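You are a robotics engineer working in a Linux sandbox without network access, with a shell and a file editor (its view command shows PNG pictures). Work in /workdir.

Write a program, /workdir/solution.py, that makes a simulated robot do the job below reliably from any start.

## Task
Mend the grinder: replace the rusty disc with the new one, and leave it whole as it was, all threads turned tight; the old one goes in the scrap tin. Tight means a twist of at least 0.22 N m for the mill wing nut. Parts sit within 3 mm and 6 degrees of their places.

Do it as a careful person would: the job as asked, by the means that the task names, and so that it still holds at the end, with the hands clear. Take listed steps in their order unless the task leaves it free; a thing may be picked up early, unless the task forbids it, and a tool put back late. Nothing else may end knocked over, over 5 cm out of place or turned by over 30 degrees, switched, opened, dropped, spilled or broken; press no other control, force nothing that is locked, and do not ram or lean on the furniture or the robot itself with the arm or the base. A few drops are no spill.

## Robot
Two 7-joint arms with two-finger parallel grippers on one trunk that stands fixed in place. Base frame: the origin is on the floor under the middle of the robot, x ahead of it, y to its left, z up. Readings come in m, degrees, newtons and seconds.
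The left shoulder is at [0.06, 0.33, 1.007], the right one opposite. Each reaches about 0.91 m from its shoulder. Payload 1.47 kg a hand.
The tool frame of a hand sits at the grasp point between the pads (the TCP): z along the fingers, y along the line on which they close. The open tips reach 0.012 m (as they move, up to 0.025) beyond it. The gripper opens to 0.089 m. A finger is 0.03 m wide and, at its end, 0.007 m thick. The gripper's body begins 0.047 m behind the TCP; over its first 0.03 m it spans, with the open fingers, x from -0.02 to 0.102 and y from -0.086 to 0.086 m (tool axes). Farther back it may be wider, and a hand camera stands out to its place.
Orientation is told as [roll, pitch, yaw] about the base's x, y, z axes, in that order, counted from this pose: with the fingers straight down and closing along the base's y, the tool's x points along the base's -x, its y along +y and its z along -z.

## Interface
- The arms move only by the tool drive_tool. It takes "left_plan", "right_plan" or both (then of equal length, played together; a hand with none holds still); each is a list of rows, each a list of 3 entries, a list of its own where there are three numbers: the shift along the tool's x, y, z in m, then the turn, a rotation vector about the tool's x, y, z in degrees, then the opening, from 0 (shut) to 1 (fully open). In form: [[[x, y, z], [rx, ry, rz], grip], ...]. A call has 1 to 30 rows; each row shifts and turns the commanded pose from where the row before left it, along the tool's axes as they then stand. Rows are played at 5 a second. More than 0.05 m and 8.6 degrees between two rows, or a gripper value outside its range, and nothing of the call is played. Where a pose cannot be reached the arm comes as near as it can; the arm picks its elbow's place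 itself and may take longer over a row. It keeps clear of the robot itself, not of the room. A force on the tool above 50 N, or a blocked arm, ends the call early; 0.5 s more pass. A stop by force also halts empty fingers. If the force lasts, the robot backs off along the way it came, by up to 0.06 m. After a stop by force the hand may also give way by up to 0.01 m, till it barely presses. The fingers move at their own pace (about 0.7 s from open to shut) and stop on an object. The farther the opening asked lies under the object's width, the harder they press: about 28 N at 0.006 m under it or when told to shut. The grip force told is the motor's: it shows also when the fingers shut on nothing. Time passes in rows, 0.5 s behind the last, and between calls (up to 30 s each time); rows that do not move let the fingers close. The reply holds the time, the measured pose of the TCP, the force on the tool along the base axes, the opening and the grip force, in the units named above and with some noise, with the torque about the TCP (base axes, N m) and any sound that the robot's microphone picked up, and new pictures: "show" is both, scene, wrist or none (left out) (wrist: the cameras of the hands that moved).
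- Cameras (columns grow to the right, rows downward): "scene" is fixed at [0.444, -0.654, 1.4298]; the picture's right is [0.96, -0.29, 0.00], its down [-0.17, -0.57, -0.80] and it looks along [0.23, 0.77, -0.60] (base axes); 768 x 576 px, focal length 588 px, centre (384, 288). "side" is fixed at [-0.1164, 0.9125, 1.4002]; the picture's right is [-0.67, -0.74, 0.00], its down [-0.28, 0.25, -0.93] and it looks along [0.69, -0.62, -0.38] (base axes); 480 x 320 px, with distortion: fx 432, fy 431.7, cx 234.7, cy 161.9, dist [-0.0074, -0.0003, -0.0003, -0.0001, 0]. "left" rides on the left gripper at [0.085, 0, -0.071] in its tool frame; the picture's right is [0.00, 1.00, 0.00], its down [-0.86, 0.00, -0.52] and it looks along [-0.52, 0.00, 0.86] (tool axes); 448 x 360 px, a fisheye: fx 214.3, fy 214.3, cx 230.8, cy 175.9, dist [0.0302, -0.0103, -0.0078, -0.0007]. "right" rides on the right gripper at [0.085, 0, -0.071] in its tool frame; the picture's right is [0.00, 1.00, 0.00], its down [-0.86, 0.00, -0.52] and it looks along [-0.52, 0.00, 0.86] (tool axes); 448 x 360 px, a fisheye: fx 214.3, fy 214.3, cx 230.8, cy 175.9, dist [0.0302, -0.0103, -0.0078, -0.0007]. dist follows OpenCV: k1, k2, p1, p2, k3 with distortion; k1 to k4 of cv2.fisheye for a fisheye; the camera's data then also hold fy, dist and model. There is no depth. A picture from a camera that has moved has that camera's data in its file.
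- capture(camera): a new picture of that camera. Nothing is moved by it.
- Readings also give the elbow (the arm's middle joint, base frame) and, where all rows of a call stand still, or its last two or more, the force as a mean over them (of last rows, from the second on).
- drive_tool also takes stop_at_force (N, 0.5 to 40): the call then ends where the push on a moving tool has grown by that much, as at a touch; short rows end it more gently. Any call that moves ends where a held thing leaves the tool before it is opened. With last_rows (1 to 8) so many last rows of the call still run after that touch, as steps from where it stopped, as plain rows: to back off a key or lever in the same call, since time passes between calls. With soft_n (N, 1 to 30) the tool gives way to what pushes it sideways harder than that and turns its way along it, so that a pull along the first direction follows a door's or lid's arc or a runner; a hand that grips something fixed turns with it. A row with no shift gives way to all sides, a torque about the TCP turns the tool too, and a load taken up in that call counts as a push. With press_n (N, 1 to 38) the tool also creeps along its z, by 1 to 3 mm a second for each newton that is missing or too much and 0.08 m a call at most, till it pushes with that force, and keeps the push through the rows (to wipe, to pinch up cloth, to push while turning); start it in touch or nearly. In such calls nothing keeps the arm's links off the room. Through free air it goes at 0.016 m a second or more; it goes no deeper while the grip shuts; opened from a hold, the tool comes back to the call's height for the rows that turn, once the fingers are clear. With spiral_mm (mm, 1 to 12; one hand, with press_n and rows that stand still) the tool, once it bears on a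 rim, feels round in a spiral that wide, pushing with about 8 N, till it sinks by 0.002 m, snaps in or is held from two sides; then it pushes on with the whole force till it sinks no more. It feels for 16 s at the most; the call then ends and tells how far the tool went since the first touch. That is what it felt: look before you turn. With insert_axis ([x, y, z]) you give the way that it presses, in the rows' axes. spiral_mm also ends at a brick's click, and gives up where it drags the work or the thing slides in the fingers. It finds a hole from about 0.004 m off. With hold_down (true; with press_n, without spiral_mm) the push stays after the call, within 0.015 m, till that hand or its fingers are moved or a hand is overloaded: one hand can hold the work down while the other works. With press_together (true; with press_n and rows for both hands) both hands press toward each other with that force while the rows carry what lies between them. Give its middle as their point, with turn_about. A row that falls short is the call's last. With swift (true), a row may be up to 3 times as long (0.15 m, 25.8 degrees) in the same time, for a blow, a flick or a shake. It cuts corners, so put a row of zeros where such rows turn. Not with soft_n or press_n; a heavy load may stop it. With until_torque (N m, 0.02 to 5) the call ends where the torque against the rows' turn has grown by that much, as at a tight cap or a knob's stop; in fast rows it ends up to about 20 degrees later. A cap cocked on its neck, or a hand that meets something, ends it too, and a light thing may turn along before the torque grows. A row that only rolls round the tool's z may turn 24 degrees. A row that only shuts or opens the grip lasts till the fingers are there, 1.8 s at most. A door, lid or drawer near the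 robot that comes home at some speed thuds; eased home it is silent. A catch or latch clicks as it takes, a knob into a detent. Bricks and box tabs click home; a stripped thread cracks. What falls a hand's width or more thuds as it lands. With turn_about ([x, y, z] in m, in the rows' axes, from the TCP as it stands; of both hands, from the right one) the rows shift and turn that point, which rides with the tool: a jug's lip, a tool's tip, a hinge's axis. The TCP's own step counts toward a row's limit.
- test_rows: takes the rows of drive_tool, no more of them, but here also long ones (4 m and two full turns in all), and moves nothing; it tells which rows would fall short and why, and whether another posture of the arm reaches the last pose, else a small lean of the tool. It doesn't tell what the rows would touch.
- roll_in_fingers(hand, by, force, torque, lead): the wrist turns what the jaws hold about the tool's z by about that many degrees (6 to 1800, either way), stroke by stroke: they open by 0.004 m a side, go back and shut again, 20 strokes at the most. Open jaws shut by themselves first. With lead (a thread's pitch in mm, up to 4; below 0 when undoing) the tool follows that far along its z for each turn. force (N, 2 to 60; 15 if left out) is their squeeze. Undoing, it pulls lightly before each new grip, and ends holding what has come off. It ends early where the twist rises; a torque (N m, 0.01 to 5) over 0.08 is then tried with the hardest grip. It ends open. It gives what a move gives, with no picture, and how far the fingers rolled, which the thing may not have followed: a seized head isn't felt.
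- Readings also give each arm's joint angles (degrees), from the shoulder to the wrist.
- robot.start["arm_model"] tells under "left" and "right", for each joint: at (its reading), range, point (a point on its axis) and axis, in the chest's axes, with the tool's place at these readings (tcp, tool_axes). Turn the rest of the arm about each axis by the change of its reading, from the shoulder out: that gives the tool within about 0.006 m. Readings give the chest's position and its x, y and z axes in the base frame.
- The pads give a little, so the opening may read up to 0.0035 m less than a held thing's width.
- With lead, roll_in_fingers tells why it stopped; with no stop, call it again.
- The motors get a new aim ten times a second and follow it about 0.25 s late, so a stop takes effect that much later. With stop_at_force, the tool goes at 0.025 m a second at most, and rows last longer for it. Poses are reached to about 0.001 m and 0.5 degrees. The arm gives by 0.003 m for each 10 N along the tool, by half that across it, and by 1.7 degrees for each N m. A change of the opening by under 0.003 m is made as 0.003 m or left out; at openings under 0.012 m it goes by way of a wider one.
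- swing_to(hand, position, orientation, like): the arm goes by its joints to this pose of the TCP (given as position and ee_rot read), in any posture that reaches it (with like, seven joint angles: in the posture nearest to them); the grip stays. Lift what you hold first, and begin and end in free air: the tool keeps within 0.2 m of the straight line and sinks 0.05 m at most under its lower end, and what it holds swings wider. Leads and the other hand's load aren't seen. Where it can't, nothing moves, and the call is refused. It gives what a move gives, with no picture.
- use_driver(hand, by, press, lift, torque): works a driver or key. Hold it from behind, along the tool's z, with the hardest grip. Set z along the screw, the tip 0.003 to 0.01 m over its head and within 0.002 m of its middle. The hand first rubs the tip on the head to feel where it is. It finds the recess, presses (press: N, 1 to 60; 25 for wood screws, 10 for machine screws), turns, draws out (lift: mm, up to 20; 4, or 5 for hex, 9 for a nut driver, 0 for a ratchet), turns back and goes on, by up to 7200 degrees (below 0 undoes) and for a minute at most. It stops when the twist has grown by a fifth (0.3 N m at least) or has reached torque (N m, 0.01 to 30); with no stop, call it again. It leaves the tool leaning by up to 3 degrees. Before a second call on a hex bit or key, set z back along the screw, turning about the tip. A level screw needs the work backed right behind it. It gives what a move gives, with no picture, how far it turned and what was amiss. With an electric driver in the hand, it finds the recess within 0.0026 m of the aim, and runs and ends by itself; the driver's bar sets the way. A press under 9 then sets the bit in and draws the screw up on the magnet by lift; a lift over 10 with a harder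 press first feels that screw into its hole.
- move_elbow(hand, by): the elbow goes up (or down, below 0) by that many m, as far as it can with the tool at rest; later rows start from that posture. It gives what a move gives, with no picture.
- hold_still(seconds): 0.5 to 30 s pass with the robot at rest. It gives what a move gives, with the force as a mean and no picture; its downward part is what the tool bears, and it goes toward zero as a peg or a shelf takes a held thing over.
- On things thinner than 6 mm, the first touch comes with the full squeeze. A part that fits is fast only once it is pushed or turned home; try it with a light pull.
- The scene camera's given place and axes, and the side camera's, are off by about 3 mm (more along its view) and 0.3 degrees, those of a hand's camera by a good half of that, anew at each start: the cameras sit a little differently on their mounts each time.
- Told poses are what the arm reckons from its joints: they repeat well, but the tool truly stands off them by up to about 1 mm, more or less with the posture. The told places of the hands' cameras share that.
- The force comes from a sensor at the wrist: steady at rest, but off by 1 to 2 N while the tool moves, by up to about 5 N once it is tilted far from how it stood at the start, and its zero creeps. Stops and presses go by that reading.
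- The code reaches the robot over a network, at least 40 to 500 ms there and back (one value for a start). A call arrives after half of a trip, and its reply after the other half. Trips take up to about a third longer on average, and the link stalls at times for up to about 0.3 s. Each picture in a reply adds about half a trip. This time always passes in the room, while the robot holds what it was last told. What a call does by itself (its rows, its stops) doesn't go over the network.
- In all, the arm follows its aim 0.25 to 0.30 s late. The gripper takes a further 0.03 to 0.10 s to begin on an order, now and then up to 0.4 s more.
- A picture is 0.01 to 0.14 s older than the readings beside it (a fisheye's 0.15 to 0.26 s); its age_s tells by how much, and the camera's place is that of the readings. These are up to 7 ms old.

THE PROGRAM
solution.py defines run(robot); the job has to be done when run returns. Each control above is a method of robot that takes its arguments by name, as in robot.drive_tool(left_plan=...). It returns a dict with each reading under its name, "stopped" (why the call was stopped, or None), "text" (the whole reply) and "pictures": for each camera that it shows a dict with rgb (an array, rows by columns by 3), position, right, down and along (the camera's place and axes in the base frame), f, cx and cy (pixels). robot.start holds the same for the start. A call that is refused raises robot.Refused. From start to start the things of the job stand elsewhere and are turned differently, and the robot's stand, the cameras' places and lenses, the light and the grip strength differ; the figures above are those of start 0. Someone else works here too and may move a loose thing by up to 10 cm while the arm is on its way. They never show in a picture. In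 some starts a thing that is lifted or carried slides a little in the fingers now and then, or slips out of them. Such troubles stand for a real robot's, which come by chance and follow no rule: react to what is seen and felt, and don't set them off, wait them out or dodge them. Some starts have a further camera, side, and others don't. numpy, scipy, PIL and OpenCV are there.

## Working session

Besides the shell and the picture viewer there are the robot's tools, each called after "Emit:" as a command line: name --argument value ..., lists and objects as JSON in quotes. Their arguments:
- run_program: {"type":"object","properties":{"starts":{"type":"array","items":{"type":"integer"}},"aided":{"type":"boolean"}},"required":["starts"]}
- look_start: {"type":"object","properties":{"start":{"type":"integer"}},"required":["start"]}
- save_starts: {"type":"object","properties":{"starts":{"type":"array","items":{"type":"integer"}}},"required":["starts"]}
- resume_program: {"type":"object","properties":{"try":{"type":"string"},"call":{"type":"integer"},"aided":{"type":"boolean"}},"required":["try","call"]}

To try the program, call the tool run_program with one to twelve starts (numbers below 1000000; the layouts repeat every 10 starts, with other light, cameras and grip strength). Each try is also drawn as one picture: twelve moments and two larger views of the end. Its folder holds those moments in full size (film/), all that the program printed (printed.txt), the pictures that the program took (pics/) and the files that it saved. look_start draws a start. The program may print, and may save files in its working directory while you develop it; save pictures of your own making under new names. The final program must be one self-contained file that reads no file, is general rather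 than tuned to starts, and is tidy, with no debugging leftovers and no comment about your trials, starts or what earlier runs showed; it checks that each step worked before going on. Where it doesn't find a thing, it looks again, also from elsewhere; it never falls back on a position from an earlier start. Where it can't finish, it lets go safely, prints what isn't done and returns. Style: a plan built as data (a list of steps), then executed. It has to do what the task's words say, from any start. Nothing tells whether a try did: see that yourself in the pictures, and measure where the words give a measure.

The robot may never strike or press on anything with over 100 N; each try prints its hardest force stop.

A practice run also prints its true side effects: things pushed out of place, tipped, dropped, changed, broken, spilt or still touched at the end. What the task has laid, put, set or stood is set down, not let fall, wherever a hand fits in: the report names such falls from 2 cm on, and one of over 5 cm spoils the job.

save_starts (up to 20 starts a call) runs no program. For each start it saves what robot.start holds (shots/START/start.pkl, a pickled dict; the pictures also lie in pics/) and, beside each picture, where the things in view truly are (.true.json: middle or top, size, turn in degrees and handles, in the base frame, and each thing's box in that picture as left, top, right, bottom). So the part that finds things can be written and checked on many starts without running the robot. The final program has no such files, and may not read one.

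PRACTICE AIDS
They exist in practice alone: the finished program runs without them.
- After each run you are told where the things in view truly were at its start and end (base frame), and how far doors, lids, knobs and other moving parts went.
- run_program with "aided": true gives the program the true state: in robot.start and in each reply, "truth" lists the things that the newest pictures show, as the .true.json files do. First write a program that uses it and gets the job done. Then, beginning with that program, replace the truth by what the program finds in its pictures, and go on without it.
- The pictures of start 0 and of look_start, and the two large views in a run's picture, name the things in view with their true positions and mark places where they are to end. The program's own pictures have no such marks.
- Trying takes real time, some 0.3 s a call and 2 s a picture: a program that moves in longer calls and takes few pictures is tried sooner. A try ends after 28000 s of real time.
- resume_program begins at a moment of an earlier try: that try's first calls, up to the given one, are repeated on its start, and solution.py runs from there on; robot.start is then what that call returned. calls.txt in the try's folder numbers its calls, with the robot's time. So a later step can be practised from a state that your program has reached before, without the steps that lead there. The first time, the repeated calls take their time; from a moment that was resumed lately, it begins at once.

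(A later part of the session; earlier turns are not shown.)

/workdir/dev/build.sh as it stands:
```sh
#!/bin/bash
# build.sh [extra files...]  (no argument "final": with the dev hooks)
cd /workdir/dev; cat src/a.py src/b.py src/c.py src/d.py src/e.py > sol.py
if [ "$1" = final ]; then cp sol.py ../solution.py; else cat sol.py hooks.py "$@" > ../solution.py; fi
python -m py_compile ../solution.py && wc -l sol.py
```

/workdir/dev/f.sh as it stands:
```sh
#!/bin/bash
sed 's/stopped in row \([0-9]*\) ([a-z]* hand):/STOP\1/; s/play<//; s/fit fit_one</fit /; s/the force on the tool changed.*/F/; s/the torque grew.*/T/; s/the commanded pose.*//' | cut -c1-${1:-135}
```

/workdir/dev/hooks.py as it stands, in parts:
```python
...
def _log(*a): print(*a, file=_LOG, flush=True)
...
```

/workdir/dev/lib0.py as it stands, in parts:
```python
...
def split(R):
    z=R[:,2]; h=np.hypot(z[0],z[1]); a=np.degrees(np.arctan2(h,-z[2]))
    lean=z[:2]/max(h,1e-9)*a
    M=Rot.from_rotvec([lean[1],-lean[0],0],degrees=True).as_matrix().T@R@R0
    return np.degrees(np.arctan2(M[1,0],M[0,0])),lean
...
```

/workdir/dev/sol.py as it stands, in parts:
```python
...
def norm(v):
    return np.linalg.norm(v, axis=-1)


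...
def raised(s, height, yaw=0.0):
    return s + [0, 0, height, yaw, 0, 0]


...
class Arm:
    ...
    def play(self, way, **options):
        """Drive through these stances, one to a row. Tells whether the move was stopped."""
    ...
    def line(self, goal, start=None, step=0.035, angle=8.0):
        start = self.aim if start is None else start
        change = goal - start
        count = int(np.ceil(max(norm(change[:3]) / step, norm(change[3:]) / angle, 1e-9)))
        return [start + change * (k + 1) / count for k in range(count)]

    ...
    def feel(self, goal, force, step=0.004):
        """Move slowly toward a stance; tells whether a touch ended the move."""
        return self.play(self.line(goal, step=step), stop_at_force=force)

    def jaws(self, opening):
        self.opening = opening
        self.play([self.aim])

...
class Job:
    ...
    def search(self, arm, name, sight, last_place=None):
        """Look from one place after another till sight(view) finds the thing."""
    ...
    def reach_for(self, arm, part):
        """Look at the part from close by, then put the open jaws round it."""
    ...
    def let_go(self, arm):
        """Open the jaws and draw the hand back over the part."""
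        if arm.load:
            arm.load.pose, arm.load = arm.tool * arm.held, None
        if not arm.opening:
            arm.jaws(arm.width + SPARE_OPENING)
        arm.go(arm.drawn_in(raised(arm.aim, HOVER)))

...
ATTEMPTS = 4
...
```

```bash
cd /workdir/dev && cat > x_e1.py <<'EOF'

def _tr(job, w=''):
    job.left.robot.capture(camera='scene'); a = job.left
    _log('   TRUTH', w, [(t['centre'][2], t['yaw']) for t in _S['truth'] if 'nut' in t['name'] and t['centre'][1] > .15], 'tool', round(a.now[2]*1e3, 1), round(a.now[3]), 'F', a.force[2], 'T', a.twist, 'w', a.width)
def _exp(job):
    arm, nut = job.left, job.parts['first wing nut']
    def grip():
        job.reach_for(arm, nut); arm.jaws(0); arm.play([arm.aim] * 2); _tr(job, 'gripped')
    def pull(f):
        for k in range(8):
            if arm.force[2] < -f: break
            arm.play([raised(arm.aim, .0005)] * 3)
    def rot(a, step=5):
        arm.play(arm.line(raised(arm.aim, 0, a), angle=step) + [raised(arm.aim, 0, a)] * 2, until_torque=.2)
    def again():
        free = not arm.feel(raised(arm.aim, .005), 4, step=.001); _tr(job, f'free={free}')
        if free: arm.feel(raised(arm.aim, -.012), 3.5)
        job.let_go(arm)
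    _log('E0 pull only'); grip()
    for f in (2, 4, 7): pull(f); _tr(job, f'pull {f}')
    again()
    _log('E1 ccw, no pull'); grip(); rot(14); _tr(job, 'ccw14'); rot(-14); again()
    _log('E2 cw25, ccw40 no pull'); grip(); rot(-25); _tr(job, 'cw'); rot(40); _tr(job, 'ccw'); again()
    _log('E3 cw90, ccw105 no pull'); grip(); rot(-90, 8); _tr(job, 'cw'); rot(105, 8); _tr(job, 'ccw'); again()
    _log('E4 cw10, pull 2.5, ccw25'); grip(); rot(-10); _tr(job, 'cw'); pull(2.5); _tr(job, 'pulled'); rot(25); _tr(job, 'ccw'); again()
    _log('E5 pull 2.5, ccw15'); grip(); pull(2.5); _tr(job, 'pulled'); rot(15); _tr(job, 'ccw'); again()
PLAN = [('exp', _exp)]; ATTEMPTS = 1; Job.give_up = lambda s: None
EOF
./build.sh x_res.py x_e1.py; grep -h -E 'stroke<unscrew' ../runs/011_start33/log.txt | tail -4 | ./f.sh; grep -m2 '!!!' ../runs/011_start33/log.txt ../runs/011_start36/log.txt
```

```text
1299 sol.py
143 256s l stroke<unscrew n9 [721.3 131.2 888.8] y297 e[-0.5 0.9 -0.3][-0.0 -0.1 0.3] F[-3.6 3.3 -0.4] T-0.04 w16.0 
148 266s l stroke<unscrew n9 [721.5 131.3 889.6] y297 e[0.1 0.6 -0.1][0.3 -0.1 0.3] F[-2.7 3.2 0.2] T-0.01 w16.0 
153 276s l stroke<unscrew n9 [720.8 131.8 889.9] y297 e[-0.3 0.8 -0.5][-0.0 -0.0 0.3] F[-1.8 2.9 -0.5] T-0.01 w16.0 
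158 286s l stroke<unscrew n9 [721.6 130.7 891.0] y297 e[0.6 -0.6 0.0][0.1 0.3 -0.1] F[-1.0 0.9 -0.4] T-0.02 w16.0 
../runs/011_start33/log.txt:!!! Setback the yoke slipped out of the fingers
../runs/011_start33/log.txt:!!! Setback the fingers met something beside the first wing nut
../runs/011_start36/log.txt:!!! Setback the first wing nut doesn't come tight
../runs/011_start36/log.txt:!!! Setback the first wing nut doesn't come tight
```

Emit:
resume_program --try "014_start78" --call 88 --aided true

```text
start 78: the program ran to its end; ended at 340 s after 131 calls; force stops 0; side effects: none; picture: runs/016_start78/film.png
truly, at the start (base frame, m): spare corn grinder middle [0.707, 0.141, 0.801], turned -95.0 degrees; fixed grinding ring middle [0.725, 0.139, 0.804], turned -95.0 degrees; new disc middle [0.715, -0.042, 0.74], turned 176.0 degrees; brass thrust cup middle [0.725, 0.139, 0.838], turned -95.0 degrees; red mill yoke middle [0.725, 0.139, 0.865], turned -95.0 degrees; mill wing nut middle [0.731, 0.205, 0.867], turned -95.0 degrees; mill wing nut middle [0.719, 0.073, 0.867], turned -95.0 degrees; rusty disc middle [0.725, 0.139, 0.819], turned -95.0 degrees; scrap tin top [0.734, -0.172, 0.734], turned -92.0 degrees
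truly, at the end (base frame, m): spare corn grinder middle [0.692, 0.147, 0.801], turned -94.0 degrees; fixed grinding ring middle [0.709, 0.145, 0.804], turned -94.0 degrees; new disc middle [0.715, -0.042, 0.74], turned 176.0 degrees; brass thrust cup middle [0.71, 0.145, 0.838], turned -94.0 degrees; red mill yoke middle [0.709, 0.145, 0.865], turned -94.0 degrees; mill wing nut middle [0.714, 0.211, 0.875], turned 84.0 degrees; mill wing nut middle [0.704, 0.08, 0.867], turned -94.0 degrees; rusty disc middle [0.709, 0.145, 0.819], turned -94.0 degrees; scrap tin top [0.734, -0.171, 0.734], turned -92.0 degrees; mill board middle [0.723, 0.174, 0.725], turned -92.0 degrees; corn mill leaflet middle [1.042, 0.094, 0.853], turned -95.0 degrees; scrap tin middle [0.734, -0.171, 0.741], turned -92.0 degrees
The grinder is mended and the rusty disc lies in the scrap tin.
```

```bash
cd /workdir/dev && grep -E 'TRUTH|^E[0-9]|Error' $(ls -d ../runs/*_start78 | tail -1)/log.txt
```

```text
E0 pull only
   TRUTH gripped [(0.875, 35.0)] tool 892.2 214 F 0.0 T 0.0 w 0.0168
   TRUTH pull 2 [(0.875, 35.0)] tool 892.2 214 F -2.1 T 0.0 w 0.0168
   TRUTH pull 4 [(0.88, 36.0)] tool 897.1 214 F -0.3 T 0.01 w 0.0168
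   TRUTH pull 7 [(0.883, 36.0)] tool 900.5 214 F -0.1 T 0.02 w 0.0168
   TRUTH free=True [(0.888, 36.0)] tool 905.8 214 F -0.2 T 0.01 w 0.0168
E1 ccw, no pull
   TRUTH gripped [(0.875, 36.0)] tool 891.3 215 F 0.2 T 0.01 w 0.0168
   TRUTH ccw14 [(0.875, 37.0)] tool 891.3 229 F 0.0 T -0.03 w 0.0168
   TRUTH free=False [(0.875, 24.0)] tool 891.2 215 F 0.1 T 0.04 w 0.0163
E2 cw25, ccw40 no pull
   TRUTH gripped [(0.875, 24.0)] tool 890.7 202 F 0.1 T 0.01 w 0.0168
   TRUTH cw [(0.875, -1.0)] tool 890.6 178 F 0.3 T 0.0 w 0.0168
   TRUTH ccw [(0.875, 39.0)] tool 890.7 217 F 0.1 T 0.01 w 0.0168
   TRUTH free=True [(0.88, 39.0)] tool 895.5 217 F -0.2 T 0.01 w 0.0168
E3 cw90, ccw105 no pull
   TRUTH gripped [(0.875, 38.0)] tool 891.3 220 F 0.2 T 0.01 w 0.0168
   TRUTH cw [(0.875, -52.0)] tool 890.9 130 F -0.1 T 0.0 w 0.0168
   TRUTH ccw [(0.875, 53.0)] tool 891.3 235 F 0.1 T 0.01 w 0.0168
   TRUTH free=True [(0.88, 52.0)] tool 896.0 235 F -0.4 T 0.0 w 0.0168
E4 cw10, pull 2.5, ccw25
   TRUTH gripped [(0.875, 53.0)] tool 891.5 233 F 0.2 T 0.01 w 0.0168
   TRUTH cw [(0.875, 44.0)] tool 891.5 224 F -0.5 T 0.0 w 0.0168
   TRUTH pulled [(0.879, 44.0)] tool 895.1 224 F -0.2 T 0.0 w 0.0168
   TRUTH ccw [(0.879, 68.0)] tool 894.9 248 F -0.7 T 0.01 w 0.0168
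   TRUTH free=True [(0.884, 68.0)] tool 900.4 248 F -0.1 T 0.01 w 0.0168
E5 pull 2.5, ccw15
   TRUTH gripped [(0.875, 69.0)] tool 890.9 249 F 0.1 T 0.01 w 0.0168
   TRUTH pulled [(0.878, 69.0)] tool 894.4 249 F -0.4 T 0.0 w 0.0168
   TRUTH ccw [(0.878, 84.0)] tool 893.9 263 F -0.3 T 0.0 w 0.0168
   TRUTH free=True [(0.883, 84.0)] tool 898.9 263 F -0.2 T 0.01 w 0.0168
```

```bash
cd /workdir/dev && awk '/DROP thrust/{r=1} r' ../runs/014_start77/log.txt | grep -E 'fit|!!!|LOOK' | sed -n '5,22p' | ./f.sh 150; python - <<'EOF'
import glob,re,numpy as np
S={}
for f in glob.glob('/workdir/runs/01[234]*/log.txt'):
    for l in open(f):
        m=re.search(r'fit fit_one<(sight_\w+)<\S+ ([NCYD]) .* share ([\d.]+) .*ERR \[([^\]]*)\]',l)
        if m:
            e=np.array(m[4].split(),float);good=np.linalg.norm(e[:2])<4 and abs(e[2])<4
            S.setdefault((m[1],m[2],bool(good)),[]).append(float(m[3]))
for k in sorted(S):
    v=np.sort(S[k]);print(k,len(v),v[:5] if k[2] else v[-5:],np.median(v))
EOF
```

```text
223 LOOK 26 search<find_part<recover
    fit sight_loose<sight_part C [721.6 306.0 731.6] y-113.5 t0.0 share 0.00 moved [0.0 0.0 0.0] ERR [1.6 0.0 -98.4] y0.0 t0
    fit sight_grinder<sight_part B [721.7 306.1 731.6] y-113.5 t0.0 share 0.83 moved [0.1 0.1 0.0] ERR [0.7 -0.9 2.1] y0.5 t0
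    fit sight_mounted<sight_part C [721.7 305.9 833.3] y-113.5 t0.0 share 0.70 moved [-0.0 -0.2 -0.3] ERR [1.7 -0.1 3.3] y0.0 t0
225 LOOK 27 reach_for<pick<take_off
    fit sight_grinder<sight_part B [721.7 306.0 731.6] y-113.5 t0.0 share 0.84 moved [-0.0 -0.1 0.0] ERR [0.7 -1.0 2.1] y0.5 t0
    fit sight_mounted<sight_part C [721.7 305.9 831.9] y-113.5 t0.0 share 0.39 moved [-0.0 -0.1 -0.7] ERR [1.7 -0.1 1.9] y0.0 t0
227 LOOK 28 search<find_grinder<find_part
    fit sight_grinder<search B [721.8 306.0 731.6] y-113.6 t0.0 share 0.87 moved [0.1 -0.0 0.0] ERR [0.8 -1.0 2.1] y0.4 t0
229 LOOK 29 search<find_part<reach_for
    fit sight_loose<sight_part C [721.7 306.0 731.6] y-113.5 t0.0 share 0.00 moved [0.0 0.0 0.0] ERR [1.7 -0.0 -98.4] y0.0 t0
    fit sight_grinder<sight_part B [721.8 306.2 731.6] y-113.6 t0.0 share 0.85 moved [0.0 0.3 0.0] ERR [0.8 -0.8 2.1] y0.4 t0
    fit sight_mounted<sight_part C [721.8 306.1 833.0] y-113.6 t0.0 share 0.77 moved [0.0 -0.2 -0.6] ERR [1.8 0.1 3.0] y0.0 t0
231 LOOK 30 reach_for<pick<take_off
    fit sight_grinder<sight_part B [721.5 305.9 731.6] y-113.5 t0.0 share 0.88 moved [-0.2 -0.4 0.0] ERR [0.5 -1.1 2.1] y0.5 t0
    fit sight_mounted<sight_part C [721.5 305.8 832.5] y-113.5 t0.0 share 0.44 moved [-0.0 -0.1 -0.1] ERR [1.5 -0.2 2.5] y0.0 t0
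233 LOOK 31 search<find_grinder<find_part
    fit sight_grinder<search B [721.5 305.8 731.6] y-113.5 t0.0 share 0.85 moved [-0.1 -0.0 0.0] ERR [0.5 -1.2 2.1] y0.5 t0
('sight_held', 'C', True) 18 [0.45 0.61 0.66 0.68 0.69] 0.855
('sight_held', 'D', False) 1 [0.24] 0.24
('sight_held', 'D', True) 24 [0.39 0.39 0.45 0.45 0.52] 0.73
('sight_held', 'N', True) 42 [0.45 0.48 0.5  0.5  0.52] 0.71
('sight_held', 'Y', False) 1 [0.46] 0.46
('sight_held', 'Y', True) 19 [0.43 0.6  0.63 0.64 0.66] 0.87
('sight_loose', 'C', False) 14 [0.   0.   0.   0.   0.02] 0.0
('sight_loose', 'C', True) 50 [0.72 0.77 0.8  0.81 0.83] 0.94
('sight_loose', 'D', False) 18 [0.89 0.9  0.91 0.93 0.94] 0.835
('sight_loose', 'D', True) 104 [0.36 0.37 0.38 0.38 0.47] 0.815
('sight_loose', 'N', False) 91 [0.74 0.76 0.79 0.86 0.97] 0.34
('sight_loose', 'N', True) 88 [0.62 0.69 0.69 0.7  0.72] 0.835
('sight_loose', 'Y', False) 2 [0.32 0.72] 0.52
('sight_loose', 'Y', True) 41 [0.87 0.88 0.88 0.88 0.89] 0.94
('sight_mounted', 'C', True) 63 [0.39 0.44 0.47 0.47 0.5 ] 0.84
('sight_mounted', 'D', True) 40 [0.62 0.63 0.64 0.64 0.64] 0.71
('sight_mounted', 'N', False) 6 [0.   0.25 0.29 0.33 0.39] 0.27
('sight_mounted', 'N', True) 149 [0.   0.   0.38 0.58 0.77] 0.9
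('sight_mounted', 'Y', True) 76 [0.85 0.86 0.88 0.89 0.89] 0.94
```

```bash
cd /workdir/dev; ls; cat build.sh; wc -l src/*.py; cat src/a.py src/b.py
```

```text
build.sh
cam.py
dims.json
dv.py
dv2.py
e1.py
e2.py
e3.py
e4.py
e5.py
e6.py
e7.py
e8.py
ed.py
f.sh
hooks.py
last.sh
lg.sh
lib0.py
m.png
m2.png
mont.py
res.py
sheet.py
sheet0.png
sheet1.png
sol.py
src
src_v1
src_v2
t1.py
t2.py
t3.py
t4.py
t5.py
t6.py
t7.py
t8.py
tune.py
v1.py
v2.py
v3.py
v4.py
v5.py
v6.py
vis.py
x_drop.py
x_e1.py
x_res.py
z.png
#!/bin/bash
# build.sh [extra files...]  (no argument "final": with the dev hooks)
cd /workdir/dev; cat src/a.py src/b.py src/c.py src/d.py src/e.py > sol.py
if [ "$1" = final ]; then cp sol.py ../solution.py; else cat sol.py hooks.py "$@" > ../solution.py; fi
python -m py_compile ../solution.py && wc -l sol.py
   78 src/a.py
  155 src/b.py
  199 src/c.py
  135 src/d.py
  732 src/e.py
 1299 total
"""Mend the corn grinder: swap its rusty disc for the new one and put the old one in the scrap tin.

Things are found by their colour in the hand cameras, then measured by fitting models of their edges.
The job is the list PLAN at the end of this file. Lengths are in m (shapes in mm), angles in degrees.
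"""
from contextlib import suppress
from dataclasses import dataclass

import cv2
import numpy as np
from scipy.spatial import cKDTree
from scipy.spatial.transform import Rotation

MM = 0.001
UP = np.array([0.0, 0.0, 1.0])


class Setback(Exception):
    """A step didn't work this time."""


# ---------------------------------------------------------------- geometry

def turn(rotvec):
    return Rotation.from_rotvec(np.asarray(rotvec, float), degrees=True).as_matrix()


def norm(v):
    return np.linalg.norm(v, axis=-1)


def unit(v):
    return v / np.maximum(norm(v), 1e-12)[..., None]


def bearing(v):
    return float(np.degrees(np.arctan2(v[1], v[0])))


def wrap(angle, period=360.0):
    return (angle + period / 2) % period - period / 2


def grid(radius, step):
    """Level offsets that fill a circle."""
    line = step * np.arange(-int(radius / step), int(radius / step) + 1)
    offsets = np.stack(np.meshgrid(line, line, 0.0), -1).reshape(-1, 3)
    return offsets[norm(offsets) <= radius]


class Pose:
    """A rigid placement; a * b puts b into a's frame."""

    def __init__(self, p=(0, 0, 0), R=None, yaw=0.0):
        self.p = np.array(p, float)
        self.R = turn([0, 0, yaw]) if R is None else R

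    def __mul__(self, other):
        return Pose(self.put(other.p), self.R @ other.R)

    def inverse(self):
        return Pose(-self.R.T @ self.p, self.R.T)

    def put(self, points):
        return np.asarray(points, float) @ self.R.T + self.p

    def moved(self, shift=(0, 0, 0), rotvec=(0, 0, 0)):
        return Pose(self.p + shift, turn(rotvec) @ self.R)

    @property
    def yaw(self):
        return bearing(self.R[:, 0])

    @property
    def tilt(self):
        return float(np.degrees(np.arccos(np.clip(self.R[2, 2], -1, 1))))


# ---------------------------------------------------------------- shapes (mm)

def circle(r, z, x=0.0, n=32):
    a = 2 * np.pi * (np.arange(n) + 0.5) / n
    return np.stack([x + r * np.cos(a), r * np.sin(a), np.full(n, float(z))], 1)


def hexagon(flats, z):
    return circle(flats / np.sqrt(3), z, n=6)


def rounded(a, b, r, z):
    corners = circle(r, z, n=16)
    return corners + np.sign(corners) * [a - r, b - r, 0]


def box(x0, x1, y0, y1, z0, z1):
    return [np.array([[x0, y0, z], [x1, y0, z], [x1, y1, z], [x0, y1, z]], float) for z in (z0, z1)]


def along(a, b, spacing):
    n = max(1, round(norm(b - a) / spacing))
    return a + np.outer((np.arange(n) + 0.5) / n, b - a)


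class Shape:
    """Convex solids, with points on those of their edges that show well in a picture."""

    def __init__(self, spacing=1.5):
        self.spacing = spacing * MM
        self.solids, self.hulls = [], []
        self.edges = np.zeros((0, 13))  # point, direction, the normals of its two faces, whether a crease counts
        self.points = np.zeros((0, 3))

    def edge(self, a, b, normal1, normal2, crease):
        points = along(a, b, self.spacing)
        rest = np.tile(np.r_[unit(b - a), normal1, normal2, crease], (len(points), 1))
        self.edges = np.vstack([self.edges, np.hstack([points, rest])])

    def solid(self, low, high, show=""):
        """Add the hull of two outlines. show: t, b, s for the contour of top, bottom, sides; T, S for creases too."""
        low, high = low * MM, high * MM
        low2, high2 = np.roll(low, -1, 0), np.roll(high, -1, 0)
        up = unit(high.mean(0) - low.mean(0))
        sides = unit(np.cross(low2 - low, high - low))
        sides *= np.sign(((low - low.mean(0)) * sides).sum(1))[:, None]
        self.solids.append((np.vstack([sides, up, -up]), np.r_[(sides * low).sum(1), up @ high[0], -up @ low[0]]))
        self.hulls.append(np.vstack([low, high]))
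        for i, side in enumerate(sides):
            if "t" in show.lower():
                self.edge(high[i], high2[i], side, up, "T" in show)
            if "b" in show:
                self.edge(low[i], low2[i], side, -up, False)
            if "s" in show.lower():
                self.edge(low[i], high[i], side, sides[i - 1], "S" in show)
        lines = zip([*low, *high, *low], [*low2, *high2, *high])
        points = np.vstack([self.points, low, high, *(along(a, b, 8 * MM) for a, b in lines)])
        self.points = points[np.unique(np.round(points / (6 * MM)), axis=0, return_index=True)[1]]
        return self

    def hole(self, outline):
        """Add the rim of a hole in an upward face."""
        for a, b in zip(outline * MM, np.roll(outline, -1, 0) * MM):
            self.edge(a, b, UP, UP, True)
        return self

    def hides(self, points, eye):
        """Which of the points this shape hides from the eye (both in its own frame)."""
        hidden = np.zeros(len(points), bool)
        for normals, offsets in self.solids:
            start = points @ normals.T - offsets + 0.3 * MM
            slope = (eye - points) @ normals.T
            cross = -start / np.where(slope == 0, 1e-12, slope)
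            hidden |= np.where(slope < 0, cross, 0).max(1) < np.where(slope >= 0, cross, 1).min(1)
        return hidden

    def gap(self, points):
        """About how near the points (in its own frame) come to this shape; below 0 inside it."""
        return min((points @ normals.T - offsets).max(1).min() for normals, offsets in self.solids)


STUD_X = 66
STUD_TOP = 142
KNOB_TOP = 152


def body_shape():
    s = Shape()
    s.solid(circle(27, 0), circle(27, 64))
    s.solid(circle(47.9, 64, n=48), circle(47.9, 67.8, n=48), "T")
    s.solid(circle(44, 70, n=48), circle(44, 79, n=48), "T")
    s.solid(hexagon(12, 79), hexagon(12, 105)).solid(hexagon(12, 105), hexagon(9.8, 106), "T")
    s.solid(*box(-70, 70, -12, 12, 58, 68))
    for x in (-STUD_X, STUD_X):
        s.solid(circle(10.7, 68, x), circle(9, 118, x), "Ts")
        s.solid(circle(4.1, 118, x, 24), circle(4.1, STUD_TOP - 1, x, 24), "s")
        s.solid(circle(4.1, STUD_TOP - 1, x, 24), circle(3.1, STUD_TOP, x, 24), "T")
    hopper = [circle(r, y, n=40)[:, [0, 2, 1]] + [0, 0, 36.8] for r, y in ((22.8, 30), (36.7, 97))]
    s.solid(*hopper, "ts")
    s.solid(*box(-33.5, 33.5, -82.5, -73.7, 0, 55.8), "T")
    s.solid(*box(-11, 11, -124, -27, 0, 20))
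    return s.solid(*box(-10.6, 10.6, -131.6, -119.4, 0, 45.7), "T")


def disc_shape():
    s = Shape()
    s.solid(circle(44, 0, n=48), circle(44, 5.3, n=48), "tb").solid(circle(44, 5.3), circle(17, 9))
    return s.solid(hexagon(28, 9), hexagon(28, 21), "TS").hole(hexagon(12.7, 21))


def cup_shape():
    return Shape(1.0).solid(circle(13, 0), circle(13, 13.5), "tbs").solid(circle(13, 13.5), circle(10.8, 16), "t")


def yoke_shape():
    s = Shape()
    s.solid(*box(-79, 79, -12, 12, 0, 7.2), "tbs").solid(circle(11, 8), circle(10, 18))
    s.solid(circle(8.6, 22), circle(8.6, 32.2), "ts").solid(circle(8.6, 32.2), circle(7.2, 34), "t")
    return s.hole(circle(4.5, 7.2, -STUD_X, 24)).hole(circle(4.5, 7.2, STUD_X, 24))


def nut_shape():
    s = Shape(1.0)
    s.solid(circle(8.2, 0), circle(8.6, 11.7), "Ts").hole(circle(4.2, 11.7, n=24))
    wing = np.array([[8, 0, 2], [13.1, 0, 4.6], [18.5, 0, 11.8], [18.5, 0, 19.8], [16.2, 0, 21.6], [12, 0, 20.8],
                     [8, 0, 13.1]])
    for side in (-1, 1):
        s.solid(wing * [side, 1, 1] - [0, 2, 0], wing * [side, 1, 1] + [0, 2, 0], "tbs")
    return s


def tip_length(width):
    """How far the finger tips stand beyond the TCP at this opening."""
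    return MM * np.interp(width / MM, [0, 17, 35, 45, 55, 70, 89], [24.2, 24.9, 24.4, 23.4, 21.8, 18.3, 12.1])


def corner_dip(lean):
    """How much lower a corner of the finger tips gets when the hand leans about the line on which they close."""
    a = np.radians(abs(lean))
    return MM * (15 * np.sin(a) - 24.9 * (1 - np.cos(a)))


def hand_shape(width, with_camera=False):
    s, half, tip = Shape(), width / MM / 2, tip_length(width) / MM
    for side in (-1, 1):
        for x, inner, outer, back, front in ((16, -0.3, 8.5, -45, 0.5), (18, 4, 15, -45, -16), (20, 2, 38, -95, -36)):
            s.solid(*box(-x, x, side * (half + inner), side * (half + outer), tip + back, tip + front))
    s.solid(*box(-21, 40, -half - 42, half + 42, -200, -47)).solid(*box(-46, 40, -46, 46, -200, -77))
    return s.solid(*box(40, 102, -40, 40, -200, -47)) if with_camera else s


BODY, DISC, CUP, YOKE, NUT = body_shape(), disc_shape(), cup_shape(), yoke_shape(), nut_shape()
TIN = Shape(2.5).solid(rounded(75, 65, 11, 19), rounded(75, 65, 11, 22), "t")  # its rim
```

```bash
cd /workdir/dev; cat src/c.py src/d.py
```

```text
# ---------------------------------------------------------------- pictures

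# log(red / green) and log(green / blue) of each material, counted from the gripper's white housing.
TINTS = {"wood": (0.20, 0.38), "dark wood": (0.29, 0.38), "tiles": (0.33, 0.55), "red": (0.85, 0.12),
         "rust": (0.44, 0.28), "steel": (0.02, 0.04), "brass": (0.25, 0.80), "blue": (-0.22, -0.19)}


class View:
    """A picture of a hand camera. mount corrects the camera's told place, in the tool's axes (mm, degrees)."""

    def __init__(self, picture, told, tool, width, mount):
        self.picture, self.told, self.tool, self.mount = picture, told, tool, mount
        self.hand = hand_shape(width)
        rgb = picture["rgb"].astype(np.float32)
        self.size = np.array(rgb.shape[1::-1])
        r, g, b = cv2.split(cv2.GaussianBlur(rgb, (0, 0), 0.6) * np.float32(100 / rgb.mean()))
        self.colour = cv2.merge([(r + g + b) / 6, r - g, g - b])
        tint = -np.diff(np.log(cv2.GaussianBlur(rgb, (0, 0), 1.0) + 6), axis=2)
        middle = self.size[0] // 2
        self.tint = tint - np.median(tint[-22:-4, middle - 35:middle + 35], (0, 1))

    @property
    def camera(self):
        return self.told.moved(self.tool.R @ self.mount[:3] * MM, self.tool.R @ self.mount[3:])

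    def bend(self, angle):
        return angle * np.polyval([*self.picture["dist"][3::-1], 1], np.minimum(angle, 1.3) ** 2)

    def project(self, points):
        camera, pic = self.camera, self.picture
        d = (points - camera.p) @ camera.R
        radius = self.bend(np.arctan2(norm(d[..., :2]), d[..., 2]))
        return unit(d[..., :2]) * radius[..., None] * (pic["f"], pic["fy"]) + (pic["cx"], pic["cy"])

    def on_level(self, pixels, z):
        """Where the rays of these pixels meet the level z."""
        camera, pic = self.camera, self.picture
        d = (pixels - (pic["cx"], pic["cy"])) / (pic["f"], pic["fy"])
        angles = np.linspace(0, 1.5, 150)
        angle = np.interp(norm(d), self.bend(angles), angles)[:, None]
        rays = np.hstack([unit(d) * np.sin(angle), np.cos(angle)]) @ camera.R.T
        return camera.p + rays * (z - camera.p[2]) / np.minimum(rays[:, 2:], -0.05)

    def inside(self, pixels):
        return ((pixels > 6) & (pixels < self.size - 6)).all(-1) & (norm(pixels - self.size / 2) < self.size[0] / 2)

    @staticmethod
    def sample(image, pixels):
        return cv2.remap(image, pixels.astype(np.float32), None, cv2.INTER_LINEAR, borderMode=cv2.BORDER_REPLICATE)

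    def free_of(self, solids):
        """Mask of the pixels that neither the hand nor the solids [(shape, pose)] cover."""
        mask = self.inside(np.indices(self.size).T).astype(np.uint8, order="C")
        for shape, pose in ((self.hand, self.tool), *solids):
            for hull in shape.hulls:
                cv2.fillConvexPoly(mask, cv2.convexHull(self.project(pose.put(hull)).round().astype(np.int32)), 0)
        return cv2.erode(mask, np.ones((5, 5), np.uint8)) > 0

    def patches(self, material, z, others=(), thin=3, bridge=3):
        """Patches of a material's tint, taken to lie at the level z: [(pose, length, width)], largest first.

        Streaks under thin pixels wide are dropped, and gaps of up to bridge pixels are closed.
        """
        labels = norm(self.tint[:, :, None] - np.array(list(TINTS.values()))).argmin(2)
        mask = ((labels == list(TINTS).index(material)) & self.free_of(others)).astype(np.uint8)
        mask = cv2.morphologyEx(mask, cv2.MORPH_OPEN, np.ones((thin, thin), np.uint8))
        mask = cv2.morphologyEx(mask, cv2.MORPH_CLOSE, np.ones((bridge, bridge), np.uint8))
        found = []
        outlines = cv2.findContours(mask, cv2.RETR_EXTERNAL, cv2.CHAIN_APPROX_NONE)[0]
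        for outline in sorted(outlines, key=cv2.contourArea, reverse=True):
            if cv2.contourArea(outline) >= 12:
                centre, (a, b), yaw = cv2.minAreaRect(self.on_level(outline[:, 0], z)[:, :2].astype(np.float32))
                found.append((Pose((*centre, z), yaw=yaw if a > b else yaw + 90), max(a, b), min(a, b)))
        return found

    def in_sight(self, points, solids):
        """Which of the points are in the picture, and behind neither the hand nor these solids."""
        seen, eye = self.inside(self.project(points)), self.camera.p
        for shape, pose in ((self.hand, self.tool), *solids):
            back = pose.inverse()
            seen[seen] = ~shape.hides(back.put(points[seen]), back.put(eye))
        return seen

    def edges(self, shape, pose, others=()):
        """The shape's edge points that show here: their indices, and their normals in the picture."""
        e = shape.edges
        sight = pose.inverse().put(self.camera.p) - e[:, :3]
        front1, front2 = (sight * e[:, 6:9]).sum(1) > 0, (sight * e[:, 9:12]).sum(1) > 0
        index = np.flatnonzero((front1 != front2) | (front1 & (e[:, 12] > 0)))
        points = pose.put(e[index, :3])
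        tangent = self.project(points + MM * e[index, 3:6] @ pose.R.T) - self.project(points)
        seen = self.in_sight(points, [(shape, pose), *others]) & (norm(tangent) > 0.12)
        return index[seen], unit(tangent[seen, ::-1] * (1, -1))

    def nearest_edge(self, pixels, normals, reach):
        """The best colour edge within reach (pixels) along each normal: its place and its strength."""
        steps = np.arange(-reach - 1.5, reach + 1.51, 0.5)
        across = pixels[:, None] + steps[:, None] * normals[:, None]
        tangent = (normals[:, ::-1] * (1, -1))[:, None]
        profile = sum(self.sample(self.colour, across + k * tangent) for k in (-1, 0, 1)) / 3
        slope = norm(profile[:, 4:] - profile[:, :-4])
        left, mid, right, steps = slope[:, :-2], slope[:, 1:-1], slope[:, 2:], steps[3:-3]
        worth = np.where((mid >= left) & (mid > right), mid * np.exp(-(steps / reach) ** 2), 0)
        best = (np.arange(len(pixels)), worth.argmax(1))
        peak = np.maximum(2 * mid[best] - left[best] - right[best], 1e-6)
        offset = steps[best[1]] + np.clip(0.25 * (right[best] - left[best]) / peak, -0.25, 0.25)
        return pixels + offset[:, None] * normals, np.where(worth[best] > 0, mid[best], 0)

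    def match(self, shape, poses, shifts, others=()):
        """Of all these poses with all these shifts, the one whose edges show best."""
        best, best_score = poses[0], 0.0
        for pose in poses:
            index, normals = self.edges(shape, pose, others)
            if len(index) >= 10:
                stride = 1 + len(index) // 160
                index, normals = index[::stride], normals[::stride]
                pixels = self.project(pose.put(shape.edges[index, :3]) + shifts[:, None])
                slope = norm(self.sample(self.colour, pixels + normals) - self.sample(self.colour, pixels - normals))
                scores = (slope / (slope + 12)).sum(1) / (len(index) + 8)
                if scores.max() > best_score:
                    best, best_score = pose.moved(shifts[scores.argmax()]), scores.max()
        return best


# How far a fit may move a pose or the camera's mount: x, y, z in mm, then the turns about them; 0 holds it.
LEVEL = (20, 20, 0, 0, 0, 20)
NEAR_LEVEL = (20, 20, 2, 0, 0, 20)
ANY_HEIGHT = (20, 20, 20, 0, 0, 20)
RIGID = (0, 0, 0, 0, 0, 0)
MOUNT_PLAY = (2, 2, 0, 0.2, 0.2, 0.2)


def fit(views, shapes, pose, play=LEVEL, others=(), reaches=(4, 3, 2, 2), mount_play=RIGID, axes=np.eye(3)):
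    """Move a pose till the edges of the shapes [(shape, place in that pose)] lie on those in the views.

    Gives the pose and the share of its edge points that were met. The camera's mount is corrected in place.
    """
    spread = np.array([*play, *mount_play], float)
    free = np.flatnonzero(spread)
    mount, first_mount = views[0].mount, views[0].mount.copy()
    x, share = np.zeros(12), 0.0

    def place(x):
        mount[:] = first_mount + x[6:]
        return pose.moved(axes @ x[:3] * MM, axes @ x[3:6])

    def misfit(x):
        now = place(x)
        return np.concatenate([((v.project(now.put(p)) - goal) * n).sum(1) for v, p, n, goal, _ in found])

    for reach in reaches:
        now, found = place(x), []
        solids = [(shape, now * at) for shape, at in shapes]
        for view in views:
            for k, (shape, at) in enumerate(shapes):
                index, normals = view.edges(*solids[k], [*solids[:k], *solids[k + 1:], *others])
                if len(index):
                    points = at.put(shape.edges[index, :3])
                    goal, strength = view.nearest_edge(view.project(now.put(points)), normals, reach)
                    found.append((view, points, normals, goal, strength))
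        if sum(len(f[1]) for f in found) < 15:
            return place(0 * x), 0.0
        strength = np.concatenate([f[4] for f in found])
        trust = 0.3 * strength ** 2 / (strength ** 2 + 10 ** 2)
        error = misfit(x)
        slopes = np.stack([(misfit(x + 0.05 * np.eye(12)[i]) - error) / 0.05 for i in free], 1)
        step = np.zeros(len(free))
        for _ in range(8):
            weight = trust / (1 + ((error + slopes @ step) / (0.3 * reach)) ** 2) ** 2
            normal = slopes.T @ (weight[:, None] * slopes) + np.diag(spread[free] ** -2.0)
            step = -np.linalg.solve(normal, slopes.T @ (weight * error) + x[free] / spread[free] ** 2)
        x[free] += step
        share = float(np.mean((np.abs(error + slopes @ step) < 1) & (strength > 5)))
    return place(x), share


def fit_one(view, shape, pose, play=LEVEL, others=(), **options):
    return fit([view], [(shape, Pose())], pose, play, others, **options)


def turned(pose, angles):
    return [pose.moved(rotvec=(0, 0, angle)) for angle in angles]


def board_outline(view, grinder, others):
    """The outline of the pale board that the grinder stands on."""
    pixels = np.indices(view.size).T
    distance = norm(view.on_level(pixels.reshape(-1, 2), grinder.p[2]) - grinder.p).reshape(pixels.shape[:2])
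    red, yellow = cv2.split(cv2.GaussianBlur(view.tint, (0, 0), 1.5))
    wood = view.free_of(others) & (yellow > 0.2) & (yellow < 0.55) & (distance < 0.7)
    hue, around = red / np.maximum(yellow, 0.2), wood & (distance < 0.14)
    pale = (wood & (hue < np.median(hue[around]) + 0.1)).astype(np.uint8)
    count, labels = cv2.connectedComponents(cv2.morphologyEx(pale, cv2.MORPH_OPEN, np.ones((9, 9), np.uint8)))
    touching = np.flatnonzero(np.bincount(labels[around], minlength=count)[1:] > 0.01 * around.sum()) + 1
    if not len(touching):
        return None
    return cv2.convexHull(view.on_level(pixels[np.isin(labels, touching)], grinder.p[2])[:, :2].astype(np.float32))


# ---------------------------------------------------------------- arms

# A stance is [x, y, z, yaw, lean x, lean y] of a tool. Its yaw runs on past 180; the lean is where the fingers point.
FINGERS_DOWN = np.diag([-1.0, 1.0, -1.0])
FULL_OPENING = 0.089


def stance(p, yaw, lean=(0, 0)):
    return np.array([*p, yaw, *lean], float)


def raised(s, height, yaw=0.0):
    return s + [0, 0, height, yaw, 0, 0]


def pose_of(s):
    return Pose(s[:3], turn([s[5], -s[4], 0]) @ turn([0, 0, s[3]]) @ FINGERS_DOWN)


def stance_of(pose, near_yaw):
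    fingers = pose.R[:, 2]
    lean = unit(fingers[:2]) * np.degrees(np.arctan2(norm(fingers[:2]), -fingers[2]))
    yaw = bearing((turn([-lean[1], lean[0], 0]) @ pose.R @ FINGERS_DOWN)[:, 0])
    return stance(pose.p, near_yaw + wrap(yaw - near_yaw), lean)


def camera_of(picture):
    return Pose(picture["position"], np.stack([picture[k] for k in ("right", "down", "along")], 1))


class Arm:
    """One arm with its gripper and camera. Rows count from the commanded stance, so that is kept as aim."""

    def __init__(self, robot, hand):
        self.robot, self.hand = robot, hand
        self.side = 1 if hand == "left" else -1
        self.shoulder = np.array(robot.start["chest position"]) + (0.06, 0.33 * self.side, 0)
        self.read(robot.start)
        self.aim, self.opening = self.now.copy(), self.width
        self.tool_in_camera = camera_of(robot.start["pictures"][hand]).inverse() * self.tool
        self.mount = np.zeros(6)
        self.load, self.held = None, None  # the part in the jaws, and its pose in the tool's frame

    def read(self, reply):
        def reading(name):
            return np.array(reply[f"{self.hand}_{name}"], float)

        rotation = Rotation.from_euler("xyz", reading("ee_rot"), degrees=True).as_matrix()
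        self.tool = Pose(reading("position"), rotation @ FINGERS_DOWN)
        self.width, self.force, self.twist = float(reading("width")), reading("wrist_force"), reading("wrist_torque")[2]
        roll = self.side * reading("joint angles")[6]
        self.now = stance_of(self.tool, 180 * self.side + roll)
        self.yaw_range = self.now[3] - roll + np.array([-168, 168])

    def look(self):
        picture = self.robot.capture(camera=self.hand)["pictures"][self.hand]
        told = camera_of(picture)
        return View(picture, told, told * self.tool_in_camera, self.width, self.mount)

    def outward(self, p):
        return unit(p[:2] - self.shoulder[:2])

    def easy_yaw(self, p):
        """The yaw at this place that leaves the wrist about in the middle of its range."""
        return 180 * self.side + bearing(self.outward(p))

    def spare_reach(self, s):
        """How much farther out the tool could go, with a margin."""
        wrist = s[:3] - 0.247 * pose_of(s).R[:, 2] - self.shoulder
        return np.sqrt(max(0.6488 ** 2 - wrist[2] ** 2, 0)) + 0.068 - norm(wrist[:2])

    def leaned(self, s, direction=None):
        """The stance, leaned outward (or that way) just enough to be in reach."""
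        step = np.r_[0, 0, 0, 0, self.outward(s) if direction is None else direction]
        return next((s + k * step for k in range(60) if self.spare_reach(s + k * step) >= 0), s + 60 * step)

    def drawn_in(self, s):
        """The stance, moved toward the shoulder just enough to be in reach."""
        return s + np.r_[min(self.spare_reach(s), 0) * self.outward(s), 0, 0, 0, 0]

    def play(self, way, **options):
        """Drive through these stances, one to a row. Tells whether the move was stopped."""
        for first in range(0, len(way), 30):
            rows, last = [], pose_of(self.aim)
            for self.aim in way[first:first + 30]:
                step, last = last.inverse() * pose_of(self.aim), pose_of(self.aim)
                rows.append([step.p.tolist(), Rotation.from_matrix(step.R).as_rotvec(degrees=True).tolist(),
                             min(self.opening / FULL_OPENING, 1.0)])
            reply = self.robot.drive_tool(**{self.hand + "_plan": rows}, **options)
            self.read(reply)
            stopped = bool(reply["stopped"])
            short = norm(self.now[:3] - self.aim[:3]) > 10 * MM or norm(self.now[3:] - self.aim[3:]) > 5
            if stopped or short or "press_n" in options:
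                self.aim = self.now.copy()
            if self.load and self.width < 0.01:
                part, self.load = self.load, None
                part.lost = True
                raise Setback(f"the {part.name} slipped out of the fingers")
            if stopped:
                return True
            if short and "press_n" not in options:
                raise Setback(f"the {self.hand} arm fell short of its aim")
        return False

    def line(self, goal, start=None, step=0.035, angle=8.0):
        start = self.aim if start is None else start
        change = goal - start
        count = int(np.ceil(max(norm(change[:3]) / step, norm(change[3:]) / angle, 1e-9)))
        return [start + change * (k + 1) / count for k in range(count)]

    def go(self, *goals):
        """Move through free air by way of these stances: long turns on the spot, and slower on the way down."""
        way = [self.aim]
        for goal in goals:
            if abs(goal[3] - way[-1][3]) > 60:
                way += self.line(raised(way[-1], 0, goal[3] - way[-1][3]), way[-1], angle=22.5)
            way += self.line(goal, way[-1], step=0.018 if way[-1][2] - goal[2] > norm((goal - way[-1])[:2]) else 0.035)
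        if self.play(way[1:] + way[-1:]):
            raise Setback(f"the {self.hand} arm met something on its way")
        miss = self.now - self.aim  # a small one is mostly chance, a large one is not
        self.aim = self.aim + miss * (1.0 if norm(miss[:3]) > 2.5 * MM else 0.4)

    def feel(self, goal, force, step=0.004):
        """Move slowly toward a stance; tells whether a touch ended the move."""
        return self.play(self.line(goal, step=step), stop_at_force=force)

    def jaws(self, opening):
        self.opening = opening
        self.play([self.aim])

    def twist_at_rest(self):
        self.play([self.aim] * 2)
        return self.twist
```

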